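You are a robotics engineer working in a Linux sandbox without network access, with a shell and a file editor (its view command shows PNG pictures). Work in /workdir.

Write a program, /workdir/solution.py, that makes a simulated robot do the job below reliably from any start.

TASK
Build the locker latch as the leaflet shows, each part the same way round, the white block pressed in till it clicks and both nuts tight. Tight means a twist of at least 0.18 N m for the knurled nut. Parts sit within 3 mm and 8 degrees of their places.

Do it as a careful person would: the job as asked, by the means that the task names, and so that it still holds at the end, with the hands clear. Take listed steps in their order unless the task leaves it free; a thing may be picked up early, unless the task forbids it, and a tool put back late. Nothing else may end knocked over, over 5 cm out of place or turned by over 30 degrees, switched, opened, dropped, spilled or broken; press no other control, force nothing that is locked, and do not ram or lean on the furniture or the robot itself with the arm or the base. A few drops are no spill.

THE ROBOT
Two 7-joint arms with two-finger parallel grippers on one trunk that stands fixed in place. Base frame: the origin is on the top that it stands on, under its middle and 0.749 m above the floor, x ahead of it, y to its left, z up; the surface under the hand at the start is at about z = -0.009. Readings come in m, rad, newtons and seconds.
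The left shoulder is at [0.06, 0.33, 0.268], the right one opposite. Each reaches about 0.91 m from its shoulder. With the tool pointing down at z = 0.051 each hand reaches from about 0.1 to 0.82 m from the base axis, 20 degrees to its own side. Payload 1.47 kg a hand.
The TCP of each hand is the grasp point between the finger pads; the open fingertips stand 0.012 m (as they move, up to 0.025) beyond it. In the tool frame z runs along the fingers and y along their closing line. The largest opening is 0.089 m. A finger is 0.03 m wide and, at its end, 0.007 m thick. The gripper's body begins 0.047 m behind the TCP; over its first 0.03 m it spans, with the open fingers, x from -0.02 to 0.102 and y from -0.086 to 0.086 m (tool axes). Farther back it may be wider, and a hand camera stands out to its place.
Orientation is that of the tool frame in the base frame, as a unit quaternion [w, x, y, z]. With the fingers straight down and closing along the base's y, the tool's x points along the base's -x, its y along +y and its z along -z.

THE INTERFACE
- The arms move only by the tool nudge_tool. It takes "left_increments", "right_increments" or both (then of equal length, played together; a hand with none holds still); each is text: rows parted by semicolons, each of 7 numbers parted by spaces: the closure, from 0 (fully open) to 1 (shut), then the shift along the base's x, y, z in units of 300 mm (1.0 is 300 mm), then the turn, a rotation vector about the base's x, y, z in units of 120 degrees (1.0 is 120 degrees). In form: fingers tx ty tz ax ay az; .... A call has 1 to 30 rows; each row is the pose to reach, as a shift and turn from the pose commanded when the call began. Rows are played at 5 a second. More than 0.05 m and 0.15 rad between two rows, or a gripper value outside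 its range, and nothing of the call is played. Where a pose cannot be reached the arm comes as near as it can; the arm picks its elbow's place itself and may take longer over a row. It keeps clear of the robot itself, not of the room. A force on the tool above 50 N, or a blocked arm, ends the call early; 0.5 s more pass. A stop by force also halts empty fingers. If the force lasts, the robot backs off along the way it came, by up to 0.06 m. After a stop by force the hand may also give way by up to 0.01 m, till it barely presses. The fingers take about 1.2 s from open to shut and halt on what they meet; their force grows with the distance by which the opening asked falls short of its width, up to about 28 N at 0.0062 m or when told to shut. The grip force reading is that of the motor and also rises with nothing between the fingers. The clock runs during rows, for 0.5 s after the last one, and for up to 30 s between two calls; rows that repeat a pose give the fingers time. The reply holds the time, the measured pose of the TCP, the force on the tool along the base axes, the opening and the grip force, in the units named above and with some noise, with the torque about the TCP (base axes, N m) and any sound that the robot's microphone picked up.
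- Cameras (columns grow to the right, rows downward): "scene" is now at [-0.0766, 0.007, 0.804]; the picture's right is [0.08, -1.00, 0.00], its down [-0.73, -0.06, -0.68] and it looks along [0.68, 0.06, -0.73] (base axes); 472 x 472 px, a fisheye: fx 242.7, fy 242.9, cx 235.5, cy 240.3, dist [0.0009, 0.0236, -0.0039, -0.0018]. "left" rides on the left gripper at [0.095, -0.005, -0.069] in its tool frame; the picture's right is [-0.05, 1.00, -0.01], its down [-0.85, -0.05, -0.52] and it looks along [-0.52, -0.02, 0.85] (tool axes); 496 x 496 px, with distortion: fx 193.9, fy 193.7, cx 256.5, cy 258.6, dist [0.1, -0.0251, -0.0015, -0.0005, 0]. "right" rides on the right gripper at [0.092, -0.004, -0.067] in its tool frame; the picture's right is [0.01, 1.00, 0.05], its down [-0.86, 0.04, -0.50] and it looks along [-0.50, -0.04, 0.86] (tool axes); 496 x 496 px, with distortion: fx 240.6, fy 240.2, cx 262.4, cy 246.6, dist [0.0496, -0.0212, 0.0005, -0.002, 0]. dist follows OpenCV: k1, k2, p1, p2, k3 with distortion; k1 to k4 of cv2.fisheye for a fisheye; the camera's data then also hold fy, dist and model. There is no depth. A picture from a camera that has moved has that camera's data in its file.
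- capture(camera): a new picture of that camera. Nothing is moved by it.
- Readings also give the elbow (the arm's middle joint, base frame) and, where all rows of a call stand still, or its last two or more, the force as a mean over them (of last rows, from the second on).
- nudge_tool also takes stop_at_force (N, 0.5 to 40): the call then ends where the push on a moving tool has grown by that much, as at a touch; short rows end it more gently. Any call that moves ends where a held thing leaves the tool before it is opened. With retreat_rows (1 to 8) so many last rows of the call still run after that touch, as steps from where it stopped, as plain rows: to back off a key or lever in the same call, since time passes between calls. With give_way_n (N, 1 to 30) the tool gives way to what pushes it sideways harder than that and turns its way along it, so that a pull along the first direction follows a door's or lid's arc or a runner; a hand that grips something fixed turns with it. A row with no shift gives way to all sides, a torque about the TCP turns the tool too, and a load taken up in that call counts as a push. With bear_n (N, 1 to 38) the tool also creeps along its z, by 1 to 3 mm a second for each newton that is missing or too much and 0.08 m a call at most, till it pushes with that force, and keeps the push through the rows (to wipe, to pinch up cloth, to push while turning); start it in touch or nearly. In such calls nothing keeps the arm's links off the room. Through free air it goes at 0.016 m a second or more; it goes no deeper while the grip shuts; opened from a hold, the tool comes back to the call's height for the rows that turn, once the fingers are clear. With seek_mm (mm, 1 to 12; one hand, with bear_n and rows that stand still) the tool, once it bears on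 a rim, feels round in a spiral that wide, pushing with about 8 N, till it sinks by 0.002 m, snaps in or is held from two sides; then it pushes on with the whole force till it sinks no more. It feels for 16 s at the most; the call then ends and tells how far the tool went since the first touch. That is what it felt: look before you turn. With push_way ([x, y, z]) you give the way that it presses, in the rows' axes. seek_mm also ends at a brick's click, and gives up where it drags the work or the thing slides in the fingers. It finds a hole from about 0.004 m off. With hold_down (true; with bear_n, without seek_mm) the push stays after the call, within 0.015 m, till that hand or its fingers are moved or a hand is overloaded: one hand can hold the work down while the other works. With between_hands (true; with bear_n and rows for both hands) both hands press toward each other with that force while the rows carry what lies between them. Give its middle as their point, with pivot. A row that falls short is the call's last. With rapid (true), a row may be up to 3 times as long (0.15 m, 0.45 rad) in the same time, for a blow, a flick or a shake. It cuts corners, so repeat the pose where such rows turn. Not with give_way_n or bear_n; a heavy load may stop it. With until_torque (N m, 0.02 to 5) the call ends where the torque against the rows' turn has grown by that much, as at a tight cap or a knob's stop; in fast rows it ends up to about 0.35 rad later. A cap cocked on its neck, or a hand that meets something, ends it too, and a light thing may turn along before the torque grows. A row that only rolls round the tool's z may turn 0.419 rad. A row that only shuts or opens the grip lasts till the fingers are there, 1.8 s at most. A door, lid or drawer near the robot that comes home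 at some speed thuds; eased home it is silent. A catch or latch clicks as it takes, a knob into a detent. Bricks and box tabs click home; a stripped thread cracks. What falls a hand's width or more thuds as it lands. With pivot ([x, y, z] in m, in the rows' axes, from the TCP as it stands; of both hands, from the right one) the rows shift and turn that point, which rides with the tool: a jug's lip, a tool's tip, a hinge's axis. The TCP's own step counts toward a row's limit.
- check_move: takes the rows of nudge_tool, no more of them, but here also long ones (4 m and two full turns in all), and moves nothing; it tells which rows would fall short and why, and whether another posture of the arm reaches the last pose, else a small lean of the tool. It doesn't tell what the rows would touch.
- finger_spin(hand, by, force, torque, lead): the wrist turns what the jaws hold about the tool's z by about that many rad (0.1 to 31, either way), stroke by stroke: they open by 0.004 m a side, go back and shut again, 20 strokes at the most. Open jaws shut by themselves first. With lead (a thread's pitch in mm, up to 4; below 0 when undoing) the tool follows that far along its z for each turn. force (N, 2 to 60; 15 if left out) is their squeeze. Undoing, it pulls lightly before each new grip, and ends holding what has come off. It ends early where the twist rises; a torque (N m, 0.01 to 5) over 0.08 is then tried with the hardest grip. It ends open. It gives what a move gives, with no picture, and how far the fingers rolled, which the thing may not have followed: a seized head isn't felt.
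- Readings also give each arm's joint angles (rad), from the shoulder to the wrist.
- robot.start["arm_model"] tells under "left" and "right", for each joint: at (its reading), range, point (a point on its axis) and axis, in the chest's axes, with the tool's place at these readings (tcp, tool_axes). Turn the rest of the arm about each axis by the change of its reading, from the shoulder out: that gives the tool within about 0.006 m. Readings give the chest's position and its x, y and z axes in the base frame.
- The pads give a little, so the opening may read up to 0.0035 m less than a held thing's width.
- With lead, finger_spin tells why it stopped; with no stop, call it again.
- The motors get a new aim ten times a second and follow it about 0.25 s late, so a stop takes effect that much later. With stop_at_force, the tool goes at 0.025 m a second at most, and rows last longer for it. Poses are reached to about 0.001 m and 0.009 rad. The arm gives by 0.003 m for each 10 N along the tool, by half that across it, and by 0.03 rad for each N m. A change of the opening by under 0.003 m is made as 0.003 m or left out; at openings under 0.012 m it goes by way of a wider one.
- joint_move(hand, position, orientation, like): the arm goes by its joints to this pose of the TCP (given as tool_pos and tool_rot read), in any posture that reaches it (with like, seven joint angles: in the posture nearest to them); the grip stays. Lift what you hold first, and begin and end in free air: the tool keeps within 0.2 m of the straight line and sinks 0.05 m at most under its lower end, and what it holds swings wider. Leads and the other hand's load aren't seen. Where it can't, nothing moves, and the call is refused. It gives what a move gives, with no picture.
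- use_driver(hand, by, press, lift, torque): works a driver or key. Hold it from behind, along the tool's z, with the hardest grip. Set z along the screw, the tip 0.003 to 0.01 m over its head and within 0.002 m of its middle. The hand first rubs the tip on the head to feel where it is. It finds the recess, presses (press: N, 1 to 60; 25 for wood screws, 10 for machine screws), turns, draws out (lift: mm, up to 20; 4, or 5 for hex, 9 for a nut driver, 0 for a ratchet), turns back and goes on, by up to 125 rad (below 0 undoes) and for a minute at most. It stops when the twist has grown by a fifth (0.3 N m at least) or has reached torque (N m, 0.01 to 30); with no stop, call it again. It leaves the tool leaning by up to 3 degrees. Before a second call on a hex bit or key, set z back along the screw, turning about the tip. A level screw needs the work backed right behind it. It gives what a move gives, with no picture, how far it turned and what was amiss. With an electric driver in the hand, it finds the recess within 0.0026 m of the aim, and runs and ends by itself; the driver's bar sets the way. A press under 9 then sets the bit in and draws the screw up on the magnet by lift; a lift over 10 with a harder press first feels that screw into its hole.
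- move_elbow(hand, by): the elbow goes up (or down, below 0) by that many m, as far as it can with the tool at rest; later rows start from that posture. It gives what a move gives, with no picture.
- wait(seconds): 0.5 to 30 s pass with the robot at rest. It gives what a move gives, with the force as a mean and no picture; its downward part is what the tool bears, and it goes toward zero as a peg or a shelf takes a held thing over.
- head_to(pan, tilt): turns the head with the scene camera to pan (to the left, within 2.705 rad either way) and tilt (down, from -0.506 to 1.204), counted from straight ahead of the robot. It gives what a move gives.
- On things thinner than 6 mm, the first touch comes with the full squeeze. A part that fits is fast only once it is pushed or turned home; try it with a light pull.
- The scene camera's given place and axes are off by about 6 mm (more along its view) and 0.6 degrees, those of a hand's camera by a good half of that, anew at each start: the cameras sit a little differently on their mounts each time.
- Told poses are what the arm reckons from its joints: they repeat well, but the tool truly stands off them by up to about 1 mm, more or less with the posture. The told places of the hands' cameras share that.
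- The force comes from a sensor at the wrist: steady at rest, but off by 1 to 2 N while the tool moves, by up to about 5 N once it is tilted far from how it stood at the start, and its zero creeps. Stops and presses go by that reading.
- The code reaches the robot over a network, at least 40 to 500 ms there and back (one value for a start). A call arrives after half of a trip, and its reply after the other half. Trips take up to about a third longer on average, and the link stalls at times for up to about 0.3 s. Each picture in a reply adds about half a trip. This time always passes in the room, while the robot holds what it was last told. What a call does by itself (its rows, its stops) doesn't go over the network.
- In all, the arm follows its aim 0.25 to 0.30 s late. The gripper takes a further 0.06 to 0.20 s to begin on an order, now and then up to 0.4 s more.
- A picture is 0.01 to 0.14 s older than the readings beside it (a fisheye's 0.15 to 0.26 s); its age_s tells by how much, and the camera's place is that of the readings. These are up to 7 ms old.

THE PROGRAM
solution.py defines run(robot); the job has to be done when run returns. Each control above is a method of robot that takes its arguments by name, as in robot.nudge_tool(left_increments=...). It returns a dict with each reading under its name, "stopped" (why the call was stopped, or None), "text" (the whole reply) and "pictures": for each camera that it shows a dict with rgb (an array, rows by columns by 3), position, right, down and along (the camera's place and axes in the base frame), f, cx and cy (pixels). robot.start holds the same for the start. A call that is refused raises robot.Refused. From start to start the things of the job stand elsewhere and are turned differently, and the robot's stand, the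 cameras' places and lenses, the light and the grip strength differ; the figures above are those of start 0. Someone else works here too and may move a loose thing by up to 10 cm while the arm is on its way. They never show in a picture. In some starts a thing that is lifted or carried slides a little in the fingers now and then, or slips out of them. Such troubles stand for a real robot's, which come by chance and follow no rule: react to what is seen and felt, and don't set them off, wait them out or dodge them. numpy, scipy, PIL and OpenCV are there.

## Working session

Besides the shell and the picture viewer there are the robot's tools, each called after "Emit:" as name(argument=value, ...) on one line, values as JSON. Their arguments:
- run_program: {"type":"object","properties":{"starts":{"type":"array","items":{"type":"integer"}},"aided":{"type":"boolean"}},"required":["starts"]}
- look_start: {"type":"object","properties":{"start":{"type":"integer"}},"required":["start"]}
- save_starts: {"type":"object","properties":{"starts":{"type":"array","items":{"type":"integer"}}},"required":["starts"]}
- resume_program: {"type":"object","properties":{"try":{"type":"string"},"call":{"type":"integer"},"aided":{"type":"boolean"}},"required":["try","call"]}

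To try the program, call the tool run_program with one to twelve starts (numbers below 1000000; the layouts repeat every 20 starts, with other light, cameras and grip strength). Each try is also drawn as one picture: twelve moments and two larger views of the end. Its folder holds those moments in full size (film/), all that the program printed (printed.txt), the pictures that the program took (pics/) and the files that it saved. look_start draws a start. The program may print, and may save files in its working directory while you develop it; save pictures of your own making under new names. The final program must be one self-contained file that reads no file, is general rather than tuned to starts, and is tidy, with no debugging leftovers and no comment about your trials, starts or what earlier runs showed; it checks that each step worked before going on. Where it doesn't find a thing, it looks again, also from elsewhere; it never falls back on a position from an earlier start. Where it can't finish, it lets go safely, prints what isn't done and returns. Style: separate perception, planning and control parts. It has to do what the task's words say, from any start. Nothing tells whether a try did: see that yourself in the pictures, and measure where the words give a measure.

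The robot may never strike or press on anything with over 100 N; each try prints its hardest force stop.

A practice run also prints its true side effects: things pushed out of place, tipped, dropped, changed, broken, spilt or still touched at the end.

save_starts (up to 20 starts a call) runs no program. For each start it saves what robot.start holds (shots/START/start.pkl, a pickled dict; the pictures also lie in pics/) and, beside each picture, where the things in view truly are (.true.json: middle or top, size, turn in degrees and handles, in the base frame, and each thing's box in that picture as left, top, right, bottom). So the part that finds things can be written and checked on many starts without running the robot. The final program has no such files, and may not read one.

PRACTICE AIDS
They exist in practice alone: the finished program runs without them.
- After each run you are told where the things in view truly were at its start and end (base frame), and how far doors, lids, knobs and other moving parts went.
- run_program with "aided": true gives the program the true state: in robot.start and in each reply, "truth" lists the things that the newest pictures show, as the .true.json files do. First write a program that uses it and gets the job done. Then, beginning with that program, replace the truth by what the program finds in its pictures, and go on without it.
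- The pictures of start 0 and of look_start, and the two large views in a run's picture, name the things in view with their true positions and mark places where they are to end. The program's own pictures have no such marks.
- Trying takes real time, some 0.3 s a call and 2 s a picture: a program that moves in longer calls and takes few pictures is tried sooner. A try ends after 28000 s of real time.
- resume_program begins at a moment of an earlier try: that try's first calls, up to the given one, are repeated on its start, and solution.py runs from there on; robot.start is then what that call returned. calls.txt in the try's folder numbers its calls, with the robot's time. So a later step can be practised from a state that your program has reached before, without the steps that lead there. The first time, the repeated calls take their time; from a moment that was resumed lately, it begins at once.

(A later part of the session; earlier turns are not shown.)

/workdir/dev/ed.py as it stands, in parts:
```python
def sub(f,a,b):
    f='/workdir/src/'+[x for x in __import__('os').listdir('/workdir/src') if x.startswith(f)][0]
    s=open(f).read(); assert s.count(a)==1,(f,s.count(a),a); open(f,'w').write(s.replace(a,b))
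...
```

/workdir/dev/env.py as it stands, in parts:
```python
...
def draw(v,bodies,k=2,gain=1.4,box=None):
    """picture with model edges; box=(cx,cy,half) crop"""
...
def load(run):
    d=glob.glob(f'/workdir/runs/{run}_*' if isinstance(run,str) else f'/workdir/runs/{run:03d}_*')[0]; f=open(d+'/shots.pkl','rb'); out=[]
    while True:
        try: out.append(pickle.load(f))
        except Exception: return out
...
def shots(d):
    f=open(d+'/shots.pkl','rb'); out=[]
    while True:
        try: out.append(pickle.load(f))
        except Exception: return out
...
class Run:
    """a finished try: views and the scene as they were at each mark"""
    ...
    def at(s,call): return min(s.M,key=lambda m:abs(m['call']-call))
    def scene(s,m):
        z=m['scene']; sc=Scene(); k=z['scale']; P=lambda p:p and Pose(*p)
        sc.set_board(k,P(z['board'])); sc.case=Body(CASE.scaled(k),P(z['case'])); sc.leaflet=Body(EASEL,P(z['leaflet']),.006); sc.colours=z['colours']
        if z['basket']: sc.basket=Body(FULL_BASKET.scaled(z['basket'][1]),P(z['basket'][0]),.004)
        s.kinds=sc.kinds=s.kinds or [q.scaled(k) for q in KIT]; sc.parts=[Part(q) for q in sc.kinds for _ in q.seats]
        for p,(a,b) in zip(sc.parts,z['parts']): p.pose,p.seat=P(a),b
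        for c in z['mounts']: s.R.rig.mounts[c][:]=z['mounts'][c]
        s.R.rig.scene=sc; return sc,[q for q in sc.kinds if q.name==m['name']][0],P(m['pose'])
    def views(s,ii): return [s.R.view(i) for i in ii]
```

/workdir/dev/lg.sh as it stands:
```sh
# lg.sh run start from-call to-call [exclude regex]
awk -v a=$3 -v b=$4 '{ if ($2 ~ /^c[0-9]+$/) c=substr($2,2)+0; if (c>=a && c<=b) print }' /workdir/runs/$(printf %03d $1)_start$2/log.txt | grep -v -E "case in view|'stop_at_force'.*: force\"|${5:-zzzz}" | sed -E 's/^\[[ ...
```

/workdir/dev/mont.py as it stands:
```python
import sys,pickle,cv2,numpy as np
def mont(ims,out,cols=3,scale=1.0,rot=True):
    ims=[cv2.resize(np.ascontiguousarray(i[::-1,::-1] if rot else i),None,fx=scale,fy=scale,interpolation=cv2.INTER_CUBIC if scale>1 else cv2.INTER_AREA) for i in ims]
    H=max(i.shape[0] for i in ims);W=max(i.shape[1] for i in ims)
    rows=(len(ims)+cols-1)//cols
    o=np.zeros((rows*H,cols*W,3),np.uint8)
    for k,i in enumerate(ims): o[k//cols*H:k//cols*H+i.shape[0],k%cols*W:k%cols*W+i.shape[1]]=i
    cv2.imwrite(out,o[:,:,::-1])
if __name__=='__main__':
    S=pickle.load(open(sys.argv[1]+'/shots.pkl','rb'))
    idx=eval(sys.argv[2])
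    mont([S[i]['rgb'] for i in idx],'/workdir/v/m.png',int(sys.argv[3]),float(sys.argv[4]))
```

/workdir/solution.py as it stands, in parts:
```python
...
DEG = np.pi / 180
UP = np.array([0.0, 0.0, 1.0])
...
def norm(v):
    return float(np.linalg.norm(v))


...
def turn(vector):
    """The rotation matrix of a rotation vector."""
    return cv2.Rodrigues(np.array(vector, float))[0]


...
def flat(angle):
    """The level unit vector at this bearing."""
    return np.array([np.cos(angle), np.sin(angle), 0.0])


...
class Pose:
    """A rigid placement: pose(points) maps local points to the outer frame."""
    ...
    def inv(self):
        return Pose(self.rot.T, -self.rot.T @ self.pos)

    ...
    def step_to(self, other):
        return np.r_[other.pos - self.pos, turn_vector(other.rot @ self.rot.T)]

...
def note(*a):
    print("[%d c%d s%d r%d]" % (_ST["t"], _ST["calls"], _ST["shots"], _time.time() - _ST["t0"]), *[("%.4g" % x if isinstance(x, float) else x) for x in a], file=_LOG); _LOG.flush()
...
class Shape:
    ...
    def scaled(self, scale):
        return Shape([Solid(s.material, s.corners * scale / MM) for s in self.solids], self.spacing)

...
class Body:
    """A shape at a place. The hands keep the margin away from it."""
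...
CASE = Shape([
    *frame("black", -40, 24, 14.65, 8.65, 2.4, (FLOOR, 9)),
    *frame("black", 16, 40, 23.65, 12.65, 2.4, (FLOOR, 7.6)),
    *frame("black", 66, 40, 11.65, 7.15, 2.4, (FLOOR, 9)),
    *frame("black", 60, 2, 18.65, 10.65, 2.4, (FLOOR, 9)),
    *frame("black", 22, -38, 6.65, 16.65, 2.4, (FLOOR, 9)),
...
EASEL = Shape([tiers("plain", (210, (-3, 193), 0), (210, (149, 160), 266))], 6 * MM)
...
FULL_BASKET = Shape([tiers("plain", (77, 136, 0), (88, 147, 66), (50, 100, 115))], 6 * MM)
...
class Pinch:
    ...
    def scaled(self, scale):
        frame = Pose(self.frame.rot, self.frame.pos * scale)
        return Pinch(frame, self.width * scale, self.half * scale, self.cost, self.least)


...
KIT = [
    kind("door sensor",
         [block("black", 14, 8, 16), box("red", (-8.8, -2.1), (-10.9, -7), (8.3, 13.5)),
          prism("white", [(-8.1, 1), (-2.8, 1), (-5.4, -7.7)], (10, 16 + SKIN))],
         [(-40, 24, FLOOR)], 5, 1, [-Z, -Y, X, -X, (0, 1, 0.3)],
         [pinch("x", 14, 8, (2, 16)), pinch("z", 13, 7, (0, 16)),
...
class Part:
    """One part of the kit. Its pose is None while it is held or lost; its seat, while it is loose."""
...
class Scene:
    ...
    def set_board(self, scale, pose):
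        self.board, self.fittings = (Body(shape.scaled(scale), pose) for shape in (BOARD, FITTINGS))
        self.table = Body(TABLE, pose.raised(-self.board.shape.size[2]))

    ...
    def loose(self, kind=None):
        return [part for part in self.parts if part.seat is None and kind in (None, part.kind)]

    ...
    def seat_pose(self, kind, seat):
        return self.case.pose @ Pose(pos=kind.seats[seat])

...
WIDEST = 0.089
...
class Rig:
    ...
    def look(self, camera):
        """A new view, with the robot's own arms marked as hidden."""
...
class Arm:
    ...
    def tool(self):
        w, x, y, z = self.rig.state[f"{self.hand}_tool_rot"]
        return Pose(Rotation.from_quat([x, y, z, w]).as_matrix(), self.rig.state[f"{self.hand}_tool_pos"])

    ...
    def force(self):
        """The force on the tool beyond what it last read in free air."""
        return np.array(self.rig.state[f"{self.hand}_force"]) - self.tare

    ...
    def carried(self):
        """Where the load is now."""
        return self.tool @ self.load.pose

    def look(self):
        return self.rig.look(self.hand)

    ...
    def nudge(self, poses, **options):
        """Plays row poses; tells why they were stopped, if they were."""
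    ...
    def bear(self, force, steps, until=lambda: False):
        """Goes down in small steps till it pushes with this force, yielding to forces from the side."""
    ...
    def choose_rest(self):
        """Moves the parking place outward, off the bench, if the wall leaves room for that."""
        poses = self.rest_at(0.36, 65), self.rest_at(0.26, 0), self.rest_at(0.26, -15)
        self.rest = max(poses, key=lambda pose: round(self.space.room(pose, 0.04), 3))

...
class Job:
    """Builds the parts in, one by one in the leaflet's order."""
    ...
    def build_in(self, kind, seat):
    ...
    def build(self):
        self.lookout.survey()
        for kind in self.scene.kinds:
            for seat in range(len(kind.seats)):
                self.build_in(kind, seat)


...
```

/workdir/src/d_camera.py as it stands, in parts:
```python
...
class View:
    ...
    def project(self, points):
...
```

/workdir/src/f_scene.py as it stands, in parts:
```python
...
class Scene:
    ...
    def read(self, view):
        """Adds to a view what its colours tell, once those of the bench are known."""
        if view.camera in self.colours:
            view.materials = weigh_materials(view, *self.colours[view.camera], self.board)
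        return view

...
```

View /workdir/v/a.png

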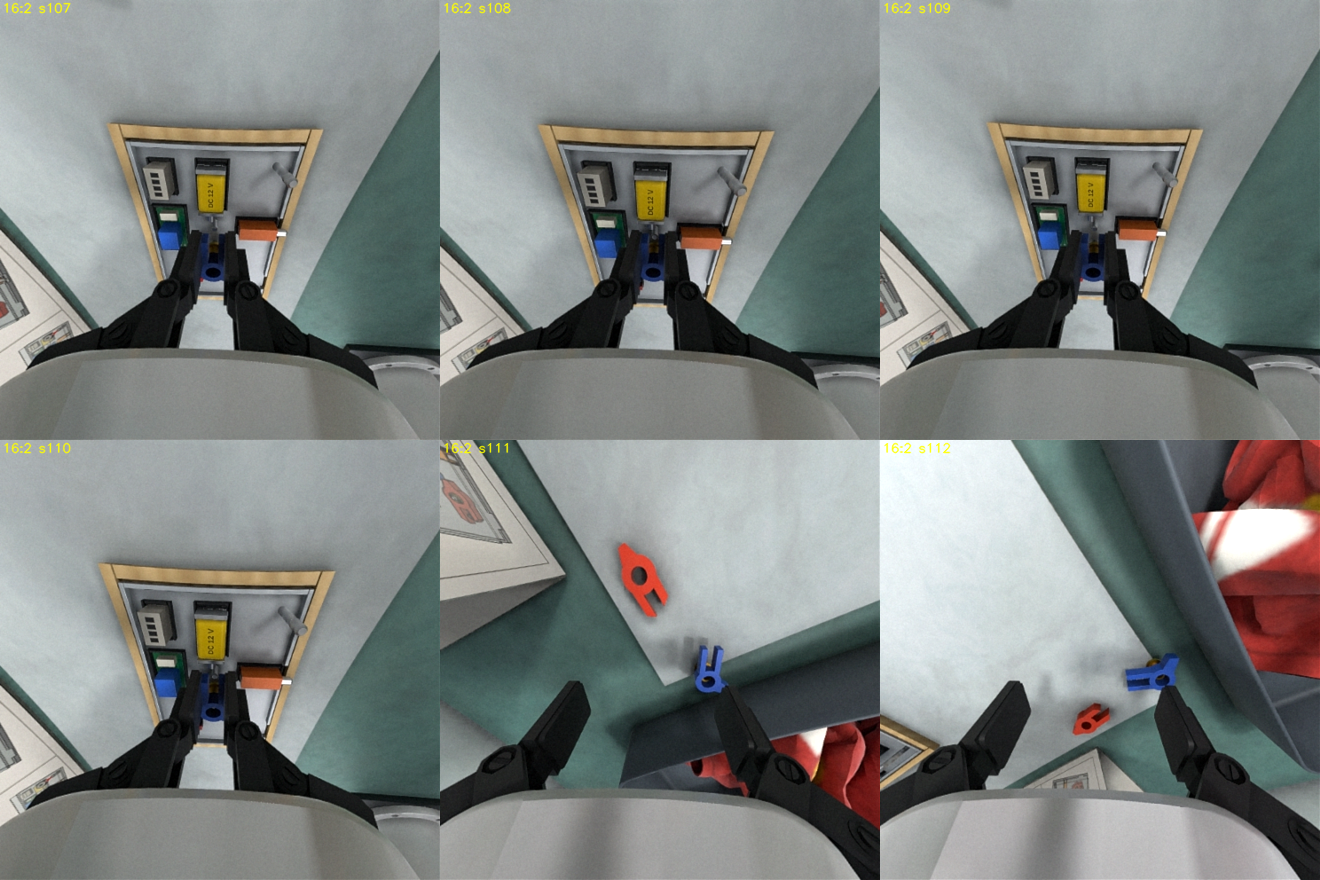

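```bash
cd /workdir && cat > dev/t_a.py <<'E'
exec(open('/workdir/dev/env.py').read())
r=Run('16:2'); ims=[]
for i in range(100,118):
    p=r.S[i]; print(i,p['call'],p['tag'],[(t['name'],np.round(np.array(t['centre'])*1000,1).tolist(),t.get('turn'),) for t in p['st'].get('truth') or [] if 'pawl' in t['name'] or 'bush' in t['name']])
print([t for t in r.S[106]['st']['truth'] if 'pawl' in t['name'] or 'bush' in t['name']])
m=r.at(525); sc,k,p=r.scene(m); print(m['what'],m['shots'])
for v in r.views(range(111,117)): ims.append(draw(v,[],330,1.4,(*v.project(p.pos[None])[0],45)))
for v in r.views([106,107]): ims.append(draw(v,[],330,1.8,(240,285,45)))
mont(ims,'/workdir/v/a.png',4,1,False)
E
python3 dev/t_a.py
```

```text
100 449 close [('brass bush', [316.0, 45.0, 16.0], None), ('brass bush', [339.0, 10.0, 16.0], None), ('latch pawl', [504.0, 357.0, 9.0], None)]
101 452 close [('brass bush', [316.0, 45.0, 16.0], None), ('brass bush', [339.0, 10.0, 16.0], None), ('latch pawl', [504.0, 357.0, 9.0], None)]
102 455 close [('brass bush', [316.0, 45.0, 16.0], None), ('brass bush', [339.0, 10.0, 16.0], None), ('latch pawl', [504.0, 357.0, 9.0], None)]
103 460 hover [('brass bush', [316.0, 45.0, 16.0], None), ('brass bush', [339.0, 10.0, 16.0], None), ('latch pawl', [504.0, 357.0, 9.0], None)]
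104 464 gripped [('brass bush', [316.0, 45.0, 16.0], None), ('brass bush', [339.0, 10.0, 16.0], None), ('latch pawl', [505.0, 357.0, 9.0], None)]
105 468 above [('brass bush', [316.0, 45.0, 16.0], None), ('brass bush', [339.0, 10.0, 16.0], None), ('latch pawl', [333.0, 0.0, 43.0], None)]
106 477 blocked [('brass bush', [316.0, 45.0, 16.0], None), ('brass bush', [339.0, 9.0, 16.0], None), ('latch pawl', [333.0, 0.0, 29.0], None)]
107 482 above [('brass bush', [316.0, 45.0, 16.0], None), ('brass bush', [339.0, 9.0, 26.0], None), ('latch pawl', [333.0, 0.0, 39.0], None)]
108 490 blocked [('brass bush', [316.0, 45.0, 16.0], None), ('brass bush', [339.0, 9.0, 16.0], None), ('latch pawl', [333.0, 0.0, 29.0], None)]
109 495 above [('brass bush', [316.0, 45.0, 16.0], None), ('brass bush', [339.0, 9.0, 26.0], None), ('latch pawl', [333.0, 0.0, 39.0], None)]
110 503 blocked [('brass bush', [316.0, 45.0, 16.0], None), ('brass bush', [339.0, 9.0, 16.0], None), ('latch pawl', [333.0, 0.0, 29.0], None)]
111 516 close [('brass bush', [316.0, 45.0, 16.0], None), ('brass bush', [512.0, 360.0, 12.0], None), ('latch pawl', [504.0, 355.0, 24.0], None)]
112 520 close [('brass bush', [316.0, 45.0, 16.0], None), ('brass bush', [512.0, 360.0, 12.0], None), ('latch pawl', [504.0, 355.0, 24.0], None)]
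113 523 close [('brass bush', [316.0, 45.0, 16.0], None), ('brass bush', [512.0, 360.0, 12.0], None), ('latch pawl', [504.0, 355.0, 24.0], None)]
114 528 hover [('brass bush', [316.0, 45.0, 16.0], None), ('brass bush', [512.0, 360.0, 12.0], None), ('latch pawl', [504.0, 355.0, 24.0], None)]
115 532 gripped [('brass bush', [316.0, 45.0, 16.0], None), ('brass bush', [512.0, 360.0, 12.0], None), ('latch pawl', [504.0, 355.0, 24.0], None)]
116 536 above [('brass bush', [316.0, 45.0, 16.0], None), ('brass bush', [339.0, 9.0, 31.0], None), ('latch pawl', [334.0, 1.0, 42.0], None)]
117 549 blocked [('brass bush', [316.0, 45.0, 16.0], None), ('brass bush', [339.0, 9.0, 16.0], None), ('latch pawl', [333.0, 1.0, 27.0], None)]
[{'name': 'brass bush', 'centre': [0.316, 0.045, 0.016], 'size': [0.017, 0.017, 0.018], 'yaw': -47.0, 'tilt': 0, 'foot_top_z': [0.007, 0.025]}, {'name': 'brass bush', 'centre': [0.339, 0.009, 0.016], 'size': [0.017, 0.017, 0.018], 'yaw': 114.0, 'tilt': 0, 'foot_top_z': [0.007, 0.025]}, {'name': 'latch pawl', 'centre': [0.333, 0.0, 0.029], 'size': [0.044, 0.032, 0.012], 'yaw': -96.0, 'tilt': 0, 'foot_top_z': [0.023, 0.036]}]
inspect [111, 112, 113]
```

View /workdir/v/a.png

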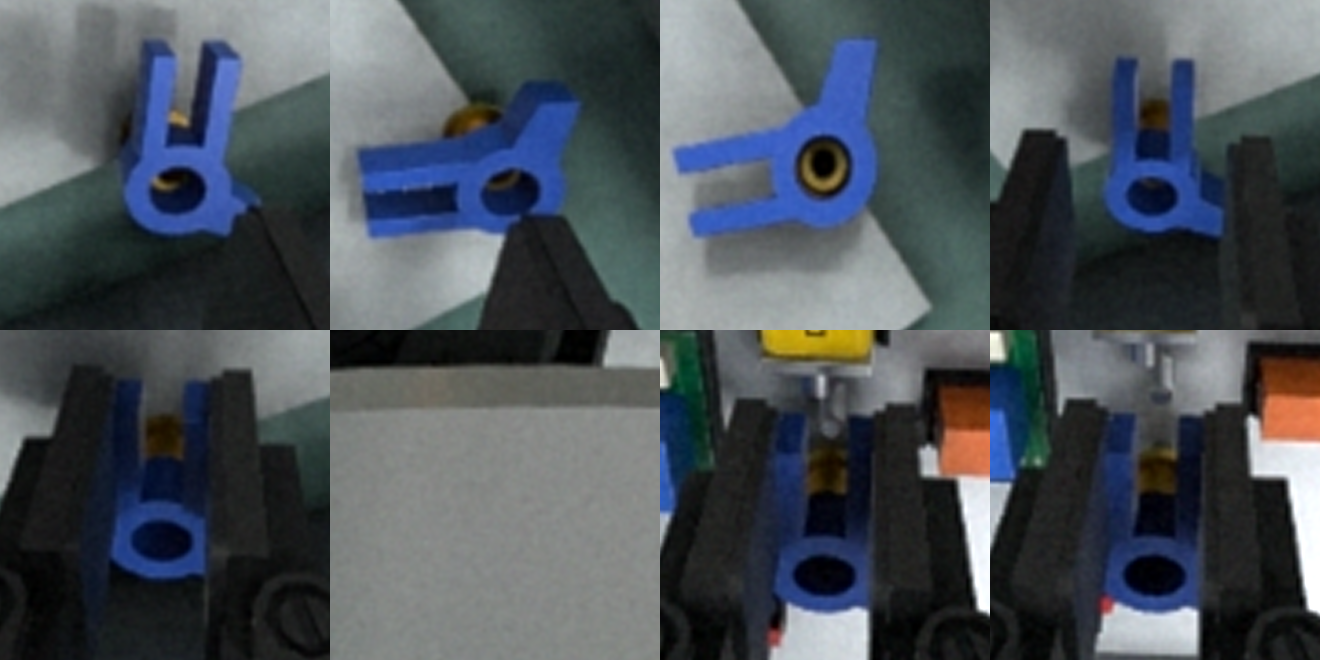

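```bash
cd /workdir && W=120 bash dev/lg.sh 16 2 536 660 check_move | grep -E "lower|bear" | cut -d' ' -f1,3- | head -70; echo; W=120 bash dev/lg.sh 16 8 450 500 check_move | grep -E "lower|bear" | cut -d' ' -f1,3-
```

```text
c537 lower 17.34 [0.85 0.82 20.45 -2.6 -2.99 2.38] [-1.4 0.3 0.9] True
c538 bear [336.6 -12.8 57.6] [-1.6 0.5 1.6]
c539 bear [336.5 -12.8 56.6] [-2. 0.8 2.2]
c540 bear [336.6 -12.7 56. ] [-2.4 1. 3.4]
c541 bear [336.4 -12.5 55. ] [-0.5 0.7 3.1]
c542 lower 12.34 [0.49 1.04 12.35 1.55 -4.65 2.37] [0.1 2.5 3. ] False
c543 lower 2 [0.53 1.01 12.31 4.37 -4.81 0.87] [-1.5 0.7 2.1] True
c544 bear [336. -12.6 50.3] [-2.2 0.9 3.6]
c545 bear [335.9 -12.6 50.2] [-1.5 1.8 5.5]
c546 bear [335.8 -12.7 50.1] [-2. 2.4 7.8]
c547 bear [335.8 -12.8 50.1] [-2. 2.3 7.7]
c548 bear [335.8 -12.9 49.9] [-2.5 3.1 9.9]
c555 lower 17.34 [-1. 0.24 17.07 4.09 1.7 7.22] [-0.1 1. 1.2] False
c556 lower 12.34 [-0.91 0.42 12.47 4.08 1.71 -1.25] [-0.7 0.7 0.8] False
c557 lower 2 [-0.85 0.28 11.13 2.77 3.21 -1.25] [-0.5 -1.3 1.8] True
c558 bear [335.5 -13. 49.7] [-1.6 0.7 4.6]
c559 bear [335.6 -13. 49.7] [-2. -0.1 6.4]
c560 bear [335.5 -13. 49.7] [-1.1 0.4 7.9]
c561 bear [335.5 -13. 49.7] [-1.1 0.3 7.8]
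c562 bear [335.5 -13.1 49.6] [-1.7 1. 10.1]
c569 lower 17.34 [0.16 -0.48 17.13 -5.19 7.2 -2.62] [-0.4 -0.5 0.5] False
c570 lower 12.34 [0.19 -0.08 11.97 4.3 -0.44 5.82] [-0.9 -0.9 0.6] False
c571 lower 2 [0.09 -0.08 11.47 4.3 -0.44 5.82] [-0.8 -0.7 1.4] True
c572 bear [336. -13.1 49.8] [-1.4 -0.4 3.7]
c573 bear [336.2 -13.3 49.7] [-2. 0.4 5.8]
c574 bear [336.1 -13.4 49.7] [-1.3 1.1 7.6]
c575 bear [336.1 -13.4 49.7] [-1.4 1.1 7.5]
c576 bear [336. -13.4 49.5] [-1.9 1.8 9.7]
c612 lower 17.34 [-0.13 -0.63 17.67 -4.44 -1. 3.34] [0.7 -0.6 -0.4] False
c613 lower 12.34 [-0.12 -0.2 12.67 4.03 -1.5 3.33] [0.6 -0.7 -0.6] False
c614 lower 2 [-0.12 -0.5 11.47 4.03 -1.5 3.33] [0.3 -0.3 0.4] True
c615 bear [335.6 -13.6 48.9] [-0. -0.2 2.6]
c616 bear [335.7 -13.8 48.8] [-0.6 0.6 5. ]
c617 bear [335.9 -13.8 48.8] [-1.1 0. 6.8]
c618 bear [336. -13.8 48.8] [-1. -0.2 6.6]
c619 bear [335.8 -13.7 48.7] [-0.4 0.3 8.2]
c620 bear [335.9 -13.8 48.6] [-0.9 0.9 10.4]
c627 lower 17.34 [-0.25 -0.19 16.4 4.95 -2.29 -0.3 ] [-0.4 0.4 -0.3] False
c628 lower 12.34 [0.05 0.21 12. 4.95 -2.29 -0.3 ] [-0.4 -0.1 0.2] False
c629 lower 2 [0.15 0.11 11.7 4.95 -2.29 -0.3 ] [-0.5 0.5 1.3] True
c630 bear [335.7 -12.7 48.9] [-0.8 -1.7 3.1]
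c631 bear [335.8 -12.8 48.8] [-1.7 0.1 5.8]
c632 bear [336. -12.7 48.9] [-0.7 1. 8. ]
c633 bear [336.1 -12.8 48.8] [-1.9 1.5 10. ]
c640 lower 17.34 [-0.56 0.41 18.53 2.02 4.43 1.97] [-2. 1.8 1.6] False
c641 lower 12.34 [-0.58 -0.05 13.41 0.02 -5.36 1.94] [-2.5 2.6 1.2] False
c642 lower 2 [-0.02 -0.31 11.64 1.52 -4.03 1.95] [-2.8 3.1 2.2] True
c643 bear [335.1 -13.3 48.8] [-1.5 3.6 4.2]
c644 bear [335.1 -13.3 48.8] [-2.6 2.7 6.5]
c645 bear [335.1 -13.3 48.9] [-1.2 2.5 5.7]
c646 bear [335. -13.3 48.8] [-1.6 3.1 7.8]
c647 bear [335.1 -13.4 48.8] [-2.3 3.7 10.1]

c450 bear [331.4 -154.3 57.3] [-1.4 -1.8 6. ]
c451 bear [331.8 -154.4 57.3] [-1.6 -2.9 7.6]
c452 bear [331.8 -154.6 55.8] [0.2 0.2 3.7]
c453 bear [331.8 -154.1 55.5] [-0.1 -2. 6.3]
c454 bear [331.8 -154.2 55.4] [-0.6 -0.6 7.2]
c455 bear [332. -154.5 54.4] [-1. -0.9 8. ]
c456 bear [332. -154.5 54.4] [-0.7 -0.9 7.7]
c457 lower 2 [0.91 0.13 10.24 4.13 1.18 3.05] [0.4 0. -0.5] True
c458 bear [331.5 -155. 52.6] [0.6 -0.6 1.7]
c459 bear [331.6 -155. 52.6] [0.1 -0.9 3.1]
c460 bear [331.8 -155.1 52.5] [-1.5 0.3 7.3]
c461 bear [331.9 -155.1 52.5] [-1.5 0. 7.1]
c462 bear [331.7 -155. 52.4] [-0.8 -0.9 9.4]
c469 lower 17.41 [0.3 -0.12 16.93 -4.76 2.49 -4.81] [0.2 1.7 0.6] False
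c470 lower 12.41 [0.07 -0.19 11.97 -7.58 2.18 -7.62] [2.1 0.2 0.4] False
c471 lower 2 [-0.04 -0.31 9.93 -4.77 2.49 -7.62] [0.4 -0.7 0.9] True
c472 bear [330.3 -155.2 53. ] [2.1 -1.7 2.5]
c473 bear [330.5 -155.4 52.8] [-0.5 -0.8 5.2]
c474 bear [330.6 -155.4 52.8] [-1.7 -1.1 7.6]
c475 bear [330.5 -155.4 52.8] [0. -1.3 7.6]
c476 bear [330.5 -155.4 52.7] [-0.6 -2. 10. ]
c482 lower 17.41 [-0.1 -0.03 17.25 -0.46 -3.08 3.26] [-1.4 -2. 1. ] False
c483 lower 12.41 [0.1 0.07 12.35 -0.46 -3.08 3.26] [-1.5 -2.1 0.8] False
c484 lower 2 [0.2 0.37 9.55 -0.46 -3.08 3.26] [-1.5 -3. 1.9] True
c485 bear [330.7 -155.4 52.5] [-2.1 -1.1 3.8]
c486 bear [330.6 -155.4 52.5] [-1.1 -3.2 6.7]
c487 bear [330.6 -155.5 52.5] [-1.1 -0.6 5.8]
c488 bear [330.7 -155.5 52.4] [-2.1 -1.4 8.1]
c489 bear [330.8 -155.5 52.4] [-2.8 -2.2 11. ]
```

```bash
cd /workdir && cat dev/devhead.py dev/build.py dev/ed.py; ls runs | tail -8; sed -n 466,480p runs/016_start2/calls.txt | cut -c1-150
```

```text
import pickle as _pk, time as _time, traceback as _tb
_LOG = open("log.txt", "w"); _SHOTS = open("shots.pkl", "wb"); _ST = {"calls": 0, "shots": 0, "t": 0, "tag": "", "t0": _time.time()}
np.set_printoptions(precision=2, suppress=True, linewidth=200)
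def note(*a):
    print("[%d c%d s%d r%d]" % (_ST["t"], _ST["calls"], _ST["shots"], _time.time() - _ST["t0"]), *[("%.4g" % x if isinstance(x, float) else x) for x in a], file=_LOG); _LOG.flush()
def tag(t): _ST["tag"] = t
def trace(control, arguments, reply):
    _ST["calls"] += 1; _ST["t"] = reply.get("t", _ST["t"])
    known = ("_tool_pos", "_tool_rot", "_force", "_wrist_torque", "_opening", "joint angles", "_elbow", "chest position", "chest axes", "head pan, tilt", "pictures", "truth", "text", "mean force", "tool's z of", "every row is in reach", "taken")
    extra = {k: v for k, v in reply.items() if k != "t" and not k.endswith(known) and v is not None}
    if extra or control not in ("nudge_tool", "capture", "check_move", "wait"):
        note("   >", control, {k: (np.round(v, 2) if isinstance(v, list) else v) for k, v in arguments.items() if "increments" not in k and k not in ("orientation", "like")}, str(extra).replace("the force on the tool changed by as much as was asked; the commanded pose now lies on the row's line, as far along as the tool got", "force")[:420])
def keep(camera, picture, state):
    p = dict(picture); p["cam"] = camera; p["tag"] = _ST["tag"]; p["call"] = _ST["calls"]
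    p["st"] = {k: v for k, v in state.items() if k not in ("pictures", "text")}
    _pk.dump(p, _SHOTS); _SHOTS.flush(); _ST["shots"] += 1
_MARKS = open("marks.pkl", "wb")
def _pp(p): return None if p is None else (p.rot, p.pos)
def mark(scene, what, kind, pose, count, *values):
    name = [k.name for k in scene.kinds if k.shape is kind.shape][0]
    state = dict(scale=scene.board.shape.size[0] / 0.78, board=_pp(scene.board.pose), case=_pp(scene.case.pose), leaflet=_pp(scene.leaflet.pose), colours=scene.colours,
                 basket=scene.basket and (_pp(scene.basket.pose), scene.basket.shape.size[0] / 0.176), parts=[(_pp(p.pose), p.seat) for p in scene.parts], mounts=_ST.get("mounts"))
    _pk.dump(dict(what=what, name=name, pose=_pp(pose), shots=list(range(_ST["shots"] - count, _ST["shots"])), values=values, call=_ST["calls"], scene=state), _MARKS); _MARKS.flush()
"""build.py [final] [extra files...]: concatenates src into solution.py"""
import sys,glob
args=sys.argv[1:]; final='final' in args
parts=[open(f).read() for f in sorted(glob.glob('/workdir/src/*.py'))]
if final: text=''.join(l for l in ''.join(parts).splitlines(True) if '# DEV' not in l)
else: text=parts[0]+open('/workdir/dev/devhead.py').read()+''.join(parts[1:])+''.join('\n\n'+open(a).read() for a in args)
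compile(text,'solution.py','exec'); open('/workdir/solution.py','w').write(text); print(len(text.splitlines()),'lines')
def sub(f,a,b):
    f='/workdir/src/'+[x for x in __import__('os').listdir('/workdir/src') if x.startswith(f)][0]
    s=open(f).read(); assert s.count(a)==1,(f,s.count(a),a); open(f,'w').write(s.replace(a,b))
def span(f,a,z,b):
    """replace from a up to (not including) z; z=None: to the end"""
    f='/workdir/src/'+[x for x in __import__('os').listdir('/workdir/src') if x.startswith(f)][0]
    s=open(f).read(); assert s.count(a)==1,(f,s.count(a),a); i=s.index(a); j=len(s) if z is None else s.index(z,i+1); open(f,'w').write(s[:i]+b+s[j:])
013_start4
014_start2
014_start4
015_start4
016_start12
016_start2
016_start7
016_start8
466 736.8 s check_move
467 740.6 s nudge_tool
468 740.8 s capture
469 743.3 s nudge_tool
470 745.1 s nudge_tool
471 746.3 s nudge_tool
472 747.5 s nudge_tool
473 748.6 s nudge_tool
474 749.8 s nudge_tool
475 751.0 s nudge_tool
476 752.2 s nudge_tool
477 752.4 s capture
478 753.8 s nudge_tool
479 755.0 s nudge_tool
480 756.1 s nudge_tool
```

```bash
cd /workdir && cat > dev/resume.py <<'E'
"""resume.py run:start call [experiment.py]: solution.py that goes on from that call with the scene as it was"""
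import sys,pickle,glob,base64,subprocess
d=glob.glob('/workdir/runs/%03d_start%s'%(int(sys.argv[1].split(':')[0]),sys.argv[1].split(':')[1]))[0]; call=int(sys.argv[2])
f=open(d+'/marks.pkl','rb'); M=[]
while True:
    try: M.append(pickle.load(f))
    except Exception: break
m=[m for m in M if m['call']<=call][-1]; print(m['what'],m['name'],m['call'],[b for a,b in m['scene']['parts']])
open('/workdir/dev/_resume.py','w').write('''
import base64 as _b
_M = _pk.loads(_b.b64decode(%r)); _ST["calls"] = %d
def _restore(job):
    z, sc, rig = _M["scene"], job.scene, job.rig; k = z["scale"]; P = lambda p: p and Pose(*p)
    sc.set_board(k, P(z["board"])); sc.case = Body(CASE.scaled(k), P(z["case"])); sc.leaflet = Body(EASEL, P(z["leaflet"]), .006); sc.colours = z["colours"]
    if z["basket"]: sc.basket = Body(FULL_BASKET.scaled(z["basket"][1]), P(z["basket"][0]), .004)
    sc.kinds = [q.scaled(k) for q in KIT]; sc.parts = [Part(q) for q in sc.kinds for _ in q.seats]
    for p, (a, b) in zip(sc.parts, z["parts"]): p.pose, p.seat, p.fastened = P(a), b, b is not None
    for c in z["mounts"]: rig.mounts[c][:] = z["mounts"][c]
    for arm in rig.arms: arm.choose_rest(); arm.closure = max(1 - arm.opening / WIDEST, 0)
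    arm = rig.arm = max(rig.arms, key=lambda a: norm(a.tool.pos - a.rest.pos))
    kind = [q for q in sc.kinds if q.name == _M["name"]][0]
    if _M["what"] == "check":
        part = [p for p in sc.loose(kind) if not p.pose][0]; part.seat = int(np.argmin([norm(sc.seat_pose(kind, s).pos - _M["pose"][1]) for s in range(len(kind.seats))])); part.pose = sc.seat_pose(kind, part.seat); part.fastened = True
    if _M["what"] == "load" and rig.state[arm.hand + "_grasp_force"] > 10:
        arm.load = Body(kind.shape, Pose(*_TOOLS[arm.hand]).inv() @ P(_M["pose"])); arm.closure = 1; job.fitter.width = arm.opening
    return kind
def run(robot):
    job = Job(robot); kind = _restore(job); job.lookout.survey = lambda: None
    try: experiment(job, kind)
    except Exception: note(_tb.format_exc()); print("CRASH", _tb.format_exc()[-300:])
def experiment(job, kind): job.build()
'''%(base64.b64encode(pickle.dumps(m)).decode(),call))
f=open(d+'/shots.pkl','rb')
for i in range(m['shots'][-1]+1): p=pickle.load(f)
from scipy.spatial.transform import Rotation
T={h:(Rotation.from_quat(list(p['st'][h+'_tool_rot'][1:])+[p['st'][h+'_tool_rot'][0]]).as_matrix().tolist(),list(map(float,p['st'][h+'_tool_pos']))) for h in ('left','right')}
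open('/workdir/dev/_resume.py','a').write('_TOOLS = %r\n'%T)
subprocess.run(['python3','/workdir/dev/build.py','/workdir/dev/_resume.py']+sys.argv[3:])
E
python3 - <<'E'
exec(open('/workdir/dev/ed.py').read())
sub('l_','''            for seat in range(len(kind.seats)):
                self.build_in(kind, seat)''','''            for seat in range(len(kind.seats)):
                if not any(part.kind is kind and part.seat == seat for part in self.scene.parts):
                    self.build_in(kind, seat)''')
E
cat > dev/x_wig.py <<'E'
def experiment(job, kind):
    arm, sc = job.rig.arm, job.scene
    place = sc.seat_pose(kind, 0)
    def say(w): print(w, (place.step_to(arm.carried) * 1000).round(1), arm.force, job.rig.state[arm.hand + "_wrist_torque"])
    say("start")
    def about(pose, v):
        c = Pose(pos=arm.carried.pos); return c @ Pose(turn(v)) @ c.inv() @ pose
    for k in range(3):
        a = arm.aim
        arm.nudge([about(a, UP * x * DEG) for x in (3, 6, 3, 0, -3, -6, -3, 0, 0)]); say("twist")
        arm.bear(9, 3); say("bear")
    for k in range(3):
        a = arm.aim
        arm.nudge([about(a, flat(x) * 1.5 * DEG) for x in np.arange(9) * np.pi / 4] + [a, a]); say("wobble")
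        arm.bear(9, 3); say("bear")
    for f in (12, 15, 18, 21, 24, 27, 30):
        for k in range(4):
            if arm.force[2] < f:
                arm.bear(f, 1); say("push")
    arm.look()
E
python3 dev/resume.py 16:2 476 dev/x_wig.py
```

```text
2437 lines
load latch pawl 468 [0, 0, 0, 0, 0, 0, 1, None, None, None, None, None, None, None]
```

Emit:
resume_program(try="016_start2", call=476, aided=true)

```text
start 2: the program ran to its end; ended at 806 s after 38 calls; force stops 0; side effects: ll pawl is still touched; ll ejector is still touched; picture: runs/017_start2/film.png
truly, at the start (base frame, m): brass bush middle [0.286, 0.23, 0.012], turned -42.0 degrees; latch claw middle [0.515, 0.262, 0.009], turned -91.0 degrees; latch pawl middle [0.504, 0.357, 0.009], turned -125.0 degrees; solenoid middle [0.427, -0.103, 0.013], turned -170.0 degrees; door sensor middle [0.32, 0.329, 0.011], turned 6.0 degrees; door ejector middle [0.187, 0.157, -0.001], turned -1.0 degrees; relay circuit middle [0.336, 0.151, 0.012], turned 158.0 degrees; spacer middle [0.496, -0.156, 0.014], turned -117.0 degrees; spacer middle [0.246, -0.399, -0.002], turned -140.0 degrees; latch cover middle [0.393, -0.236, 0.021], turned 76.0 degrees; knurled nut middle [0.225, -0.29, 0.01], turned -82.0 degrees; knurled nut middle [0.291, -0.264, 0.01], turned -158.0 degrees; latch kit board middle [0.372, 0.003, 0.001], turned -97.0 degrees; latch case middle [0.339, 0.007, 0.023], turned -97.0 degrees; leaflet middle [0.638, 0.002, 0.124], turned -97.0 degrees; red t-shirt middle [0.487, 0.502, 0.029], its own corners (two of the hem, then the upper outer ends) [[0.421, 0.516, -0.003], [0.481, 0.503, -0.002], [0.511, 0.409, 0.002], [0.438, 0.57, -0.003]], the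 middle of its top edge [0.586, 0.466, -0.002], 18% lying open
truly, at the end (base frame, m): brass bush middle [0.34, 0.008, 0.016], turned 112.0 degrees; latch claw middle [0.515, 0.262, 0.009], turned -91.0 degrees; latch pawl middle [0.334, 0.0, 0.022], turned -96.0 degrees; solenoid middle [0.335, -0.046, 0.017], turned -97.0 degrees; door sensor middle [0.365, 0.042, 0.015], turned -97.0 degrees; door ejector middle [0.296, -0.009, 0.015], turned -97.0 degrees; relay circuit middle [0.375, -0.013, 0.016], turned -96.0 degrees; spacer middle [0.246, -0.399, -0.002], turned -140.0 degrees; latch cover middle [0.393, -0.236, 0.021], turned 76.0 degrees; terminal block middle [0.37, -0.06, 0.016], turned 83.0 degrees; knurled nut middle [0.225, -0.29, 0.01], turned -82.0 degrees; latch case middle [0.339, 0.007, 0.023], turned -97.0 degrees; latch kit board middle [0.372, 0.003, 0.001], turned -97.0 degrees; leaflet middle [0.638, 0.002, 0.124], turned -97.0 degrees
0, 0.02]
bear [ 0.1 -0.4 12.3  5.6 -0.9  5.5] [-1.3  1.4 10.4] [0.3, 0.02, 0.05]
twist [ 0.2 -0.6 11.8  4.1 -2.2 -2.9] [-0.6  2.  10.3] [0.27, 0.08, 0.04]
bear [ 0.2 -0.6 11.8  4.1 -2.2 -2.9] [-0.6  2.  10.3] [0.27, 0.08, 0.04]
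twist [ 0.2 -0.5 11.7  6.8 -5.2 -2.9] [-0.3  2.   9.6] [0.18, 0.09, 0.02]
bear [ 0.2 -0.5 11.7  6.8 -5.2 -2.9] [-0.3  2.   9.6] [0.18, 0.09, 0.02]
wobble [ 0.3 -0.8 11.2  9.8 -2.5  2.7] [0.1 1.4 6.7] [0.16, -0.02, 0.01]
bear [ 0.3 -0.9 11.1 12.6 -2.7  5.5] [-1.3  2.3 10.3] [0.23, -0.01, 0.05]
wobble [ 0.5 -0.5 10.2  9.8 -2.5  5.5] [-0.1  0.4  7.9] [0.21, 0.04, 0.02]
bear [ 0.5 -0.6 10.1  8.6  1.8  2.7] [-0.8  2.1 10.1] [0.3, 0.04, 0.04]
wobble [ 0.6 -0.5  9.7  5.6 -0.9  5.5] [-0.5  0.7  7.9] [0.18, -0.01, 0.02]
bear [ 0.6 -0.8  9.6  8.4 -1.   5.5] [-1.6  1.2 11.2] [0.25, 0.02, 0.05]
push [ 0.6 -0.8  9.6  8.3 -3.9  5.5] [-0.1  1.1 10.7] [0.26, -0.03, 0.01]
push [ 0.6 -0.9  9.6  8.3 -3.9  5.5] [-0.7  1.8 12.7] [0.28, -0.03, 0.02]
push [ 0.6 -0.9  9.3  8.3 -3.9  5.5] [-1.3  2.5 14.5] [0.29, 0.0, 0.04]
push [ 0.7 -1.   9.2  8.3 -3.9  5.5] [-1.1  2.3 14.2] [0.29, 0.01, 0.04]
push [ 0.5 -1.   8.5  5.5 -3.7  5.5] [-1.7  1.3 14.8] [0.27, 0.0, 0.06]
push [ 0.6 -1.   8.3  5.5 -3.7  5.5] [-1.3  1.2 14.3] [0.24, 0.01, 0.04]
push [ 0.7 -1.2  7.6  5.5 -3.7  5.5] [-1.5  1.7 14.9] [0.26, 0.02, 0.05]
push [ 0.7 -1.2  7.1  5.5 -3.7  5.5] [-1.7  1.8 15.4] [0.28, 0.03, 0.05]
push [ 0.6 -1.   6.9  6.8 -5.2  5.5] [-0.1  1.7 15.4] [0.29, 0.0, 0.03]
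push [ 0.6 -1.1  6.4  5.3 -6.5  5.5] [-0.2  0.6 16.1] [0.26, 0.0, 0.01]
push [ 0.7 -1.2  6.1  5.3 -6.5  5.5] [-0.3  0.5 16.4] [0.29, 0.0, 0.02]
push [ 0.7 -0.9  5.2  5.3 -6.5  5.5] [-0.6  0.7 17.4] [0.32, -0.02, 0.02]
push [ 0.8 -1.   4.1  5.3 -6.5  5.5] [-0.6  0.6 16.8] [0.29, -0.05, 0.02]
push [ 0.8 -1.1  3.6  5.3 -6.5  5.5] [-0.7  0.8 17.8] [0.31, -0.05, 0.02]
push [ 0.8 -1.1  3.1  5.3 -6.5  5.5] [-1.   1.1 18.7] [0.34, -0.04, 0.03]
push [ 0.8 -1.   2.1  8.1 -6.7  5.5] [-1.3  1.2 20. ] [0.41, -0.03, 0.03]
push [ 0.9 -1.   2.   8.1 -6.7  5.5] [-1.   1.1 20.1] [0.39, -0.04, 0.03]
push [ 0.8 -1.   1.8  6.8 -5.2  5.5] [-1.7  1.9 22.3] [0.42, 0.04, 0.06]
push [ 0.8 -1.1  1.7  4.  -5.   5.5] [-0.7  1.1 23.5] [0.41, 0.08, 0.04]
push [ 0.8 -1.1  1.7  4.  -5.   5.5] [-1.2  1.7 25.6] [0.44, 0.12, 0.04]
push [ 0.9 -1.1  1.7  4.  -5.   5.5] [-1.1  1.8 25.5] [0.41, 0.14, 0.05]
push [ 0.8 -1.1  1.7  4.1 -2.2  8.4] [-1.7  2.6 27.8] [0.42, 0.21, 0.07]
push [ 0.9 -1.2  1.6  4.1 -2.2  8.4] [-2.6  3.4 30.2] [0.47, 0.21, 0.12]
```

```bash
cd /workdir && for s in 2 7 12; do grep -n -E "other arm|miss \[|SETBACK|swing|refused" runs/016_start$s/log.txt | sed -E 's/ +/ /g' | cut -c1-330 | awk '!/check_move/ || n++<2' | head -14; echo; done
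```

```text
3:[18 c12 s2 r15] swing left False [ 0.18 -0.82 -0.88 2.11 -0.6 1.62 -0.98] [ 0.79 0.17 0. 2.21 0.11 0.88 -2.58]
5:[73 c58 s16 r62] swing right False [ 0.12 -0.77 -0.86 2.11 -0.55 1.59 -1.03] [ 0.81 0.2 0. 2.16 0.11 0.9 -2.57]
69:[276 c179 s49 r321] swing left False [ 0.62 0.41 0.84 2.2 -0.34 0.82 -2.57] [1.49 0.28 0. 2.21 0.22 0.52 2.28]
71:[289 c184 s50 r335] > check_move {} {'left hand would fall short': 'row 1, 2, 3, 4, 5, 6, 7, 8, 9, 10, 11, 12, 13, 14, 15, 16, 17, 18, 19, 20, 21, 22, 23, 24, 25, 26 (row 1: the arm would meet the other arm; short by 0.059 m and 0.0 rad; another posture of the arm reaches the last pose)'}
72:[289 c185 s50 r337] > check_move {} {'left hand would fall short': 'row 1, 2, 3, 4, 5, 6, 7, 8, 9, 10, 11, 12, 13, 14, 15, 16, 17, 18, 19, 20, 21, 22, 23, 24, 25, 26 (row 1: the arm would meet the other arm; short by 0.059 m and 0.0 rad; another posture of the arm reaches the last pose)'}
73:[289 c185 s50 r337] swing left False [1.44 0.28 0.05 2.21 0.2 0.52 2.3 ] [ 1.49 -0.09 0. 2.36 0.18 0.9 -1.84]
77:[314 c193 s51 r358] swing right False [-0.28 -0.55 -0.65 2.14 -0.32 1.46 -1.25] [ 1.46 -0.31 0. 2.92 0.14 0.78 0.27]
84:[340 c204 s53 r382] swing right True [ 1.38 -0.32 0.09 2.92 0.18 0.79 0.24] [ 1.43 0.68 0. 1.91 -1.47 1.16 2.55]
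119:[433 c268 s61 r517] swing right False [ 0.51 0.07 0.21 2.44 -0.01 0.65 0.84] [ 1.51 0.31 0. 2.1 -0.21 0.75 1.78]
121:[441 c271 s61 r522] > nudge_tool {} {'right hand out of reach, approached as far as the arm can': 'row 7 (row 7: the arm would meet the other arm; short by 0.021 m and 0.035 rad)'}
122:[441 c271 s61 r522] miss [-14.92 11.56 -9.85 -2.92 -4.98 36.32] [ 1.44 0.26 0.04 2.14 -0.21 0.76 1.79]
126:[441 c273 s61 r524] swing right False [ 1.44 0.26 0.04 2.14 -0.21 0.76 1.79] [ 1.5 0.22 0. 2.24 -0.22 0.65 1.48]
148:[516 c324 s73 r609] SETBACK solenoid it slipped out of the fingers
176:[641 c405 s91 r773] swing right False [-0.36 0.57 1.13 2.26 -0.69 0.65 -0.48] [ 0.94 0.04 0. 2.58 0.24 0.43 -0.99]

3:[18 c12 s2 r16] swing left False [ 0.17 -0.81 -0.88 2.11 -0.59 1.61 -0.99] [ 0.88 0.15 0. 2.23 0.11 0.88 -2.58]
5:[53 c37 s10 r46] swing left False [ 1.18 -0.78 0.23 2.76 0.08 1.26 2.45] [ 0.4 -1.47 0. 2.65 0.09 1.81 2.62]
7:[118 c89 s26 r105] swing right False [ 1.35 -0.3 0.14 2.45 -0.06 1.1 2.36] [ 0.07 -1.17 0. 2.63 -0.07 1.8 2.65]
42:[168 c101 s29 r195] swing left False [ 0.59 -1.23 -0.87 2.05 -0.9 1.96 -0.67] [-0.13 -0.1 0. 2.72 0.27 0.54 -1.85]
71:[312 c184 s48 r358] swing right False [ 0.35 -0.98 -0.9 2.08 -0.72 1.74 -0.85] [ 1.28 0.36 0. 2.31 -1.87 0.73 2.59]
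102:[436 c256 s60 r516] > check_move {} {'right hand would fall short': 'row 2, 3, 4, 5, 6, 7, 8, 9, 10, 11, 12, 13, 14, 15, 16, 17, 18 (row 2: the arm would meet the other arm; short by 0.088 m and 0.0 rad; another posture of the arm reaches the last pose)'}
103:[436 c257 s60 r517] > check_move {} {'right hand would fall short': 'row 2, 3, 4, 5, 6, 7, 8, 9, 10, 11, 12, 13, 14, 15, 16, 17, 18 (row 2: the arm would meet the other arm; short by 0.088 m and 0.0 rad; another posture of the arm reaches the last pose)'}
104:[436 c257 s60 r517] swing right False [ 0.63 0.52 0.78 2.06 -0.33 0.79 -1.78] [ 1.35 0.44 0. 2.02 0.07 0.55 -0.33]
109:[452 c266 s62 r535] swing right False [ 1.67 0.34 -0.26 2.19 -0.04 0.53 0.89] [1.48 0.3 0. 2.14 0.27 0.65 1.74]
113:[460 c272 s63 r548] swing right False [1.43 0.3 0.05 2.14 0.24 0.65 1.76] [ 1.44 0.33 0. 2.17 0.23 0.61 -1.42]
120:[476 c283 s65 r564] swing right False [ 1.46 0.18 0.07 2.19 0.17 0.71 -1.27] [ 1.27 0.24 0. 1.94 0.17 0.94 -1.5 ]
122:[484 c286 s65 r569] > nudge_tool {} {'right hand out of reach, approached as far as the arm can': 'row 5 (row 5: the arm would meet the other arm; short by 0.031 m and 0.052 rad)'}
123:[484 c286 s65 r569] miss [-15.47 26.35 -3.53 2.25 -5.7 46.89] [ 1.25 0.18 -0.02 2.02 0.18 0.93 -1.51]
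129:[484 c290 s65 r572] swing right False [ 1.25 0.18 -0.02 2.02 0.18 0.93 -1.51] [ 1.28 0.23 0. 1.97 0.17 0.92 -1.45]

3:[16 c12 s2 r14] swing left False [ 0.19 -0.83 -0.88 2.1 -0.61 1.63 -0.97] [ 0.86 0.14 0. 2.24 0.11 0.87 -2.58]
5:[94 c91 s27 r87] swing right False [ 0.86 -0.75 -0.57 2.68 -0.54 1.24 2.18] [ 0.03 -1.03 0. 2.88 -0.07 1.41 2.63]
65:[238 c186 s52 r276] swing right False [ 1.3 -0.83 -1.15 2.38 -0.65 1.34 -1.88] [ 0. 0.18 0. 1.91 0.1 1.16 -2.48]
67:[248 c192 s53 r285] swing left False [ 0.65 -1.29 -0.85 2.05 -0.94 2.02 -0.63] [-0.39 -0.71 0. 2.73 0.08 1.23 -2.6 ]
70:[292 c227 s63 r333] > check_move {} {'right hand would fall short': 'row 1, 2, 3, 4, 5, 6, 7, 8, 9, 10, 11, 12, 13, 14, 15, 16, 17, 18, 19, 20, 21, 22, 23, 24, 25 (row 1: the arm would meet the other arm; short by 0.024 m and 0.0 rad; another posture of the arm reaches the last pose)'}
71:[292 c228 s63 r333] > check_move {} {'right hand would fall short': 'row 1, 2, 3, 4, 5, 6, 7, 8, 9, 10, 11, 12, 13, 14, 15, 16, 17, 18, 19, 20, 21, 22, 23, 24, 25 (row 1: the arm would meet the other arm; short by 0.024 m and 0.0 rad; another posture of the arm reaches the last pose)'}
72:[292 c228 s63 r334] swing right False [ 1. 0.61 0.35 1.78 -0.35 0.67 0.41] [ 1.37 0.35 0. 2.05 0.03 0.6 -0.14]
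77:[304 c237 s65 r351] swing right False [ 1.09 0.79 0.28 1.46 -0.12 0.83 -0.82] [ 1.31 0.59 0. 1.73 0.17 0.88 -2.03]
81:[359 c282 s78 r403] swing left False [-0.03 -1.19 -0.2 2.92 -0.08 1.49 -2.26] [ 2.14 -1.51 0. 2.65 0.07 1.84 2.78]
83:[379 c290 s80 r421] swing left False [ 2.14 -0.87 -0.27 2.8 -0.32 1.29 2.35] [ 1.15 -0.68 0. 2.73 -0.13 1.17 2.17]
```

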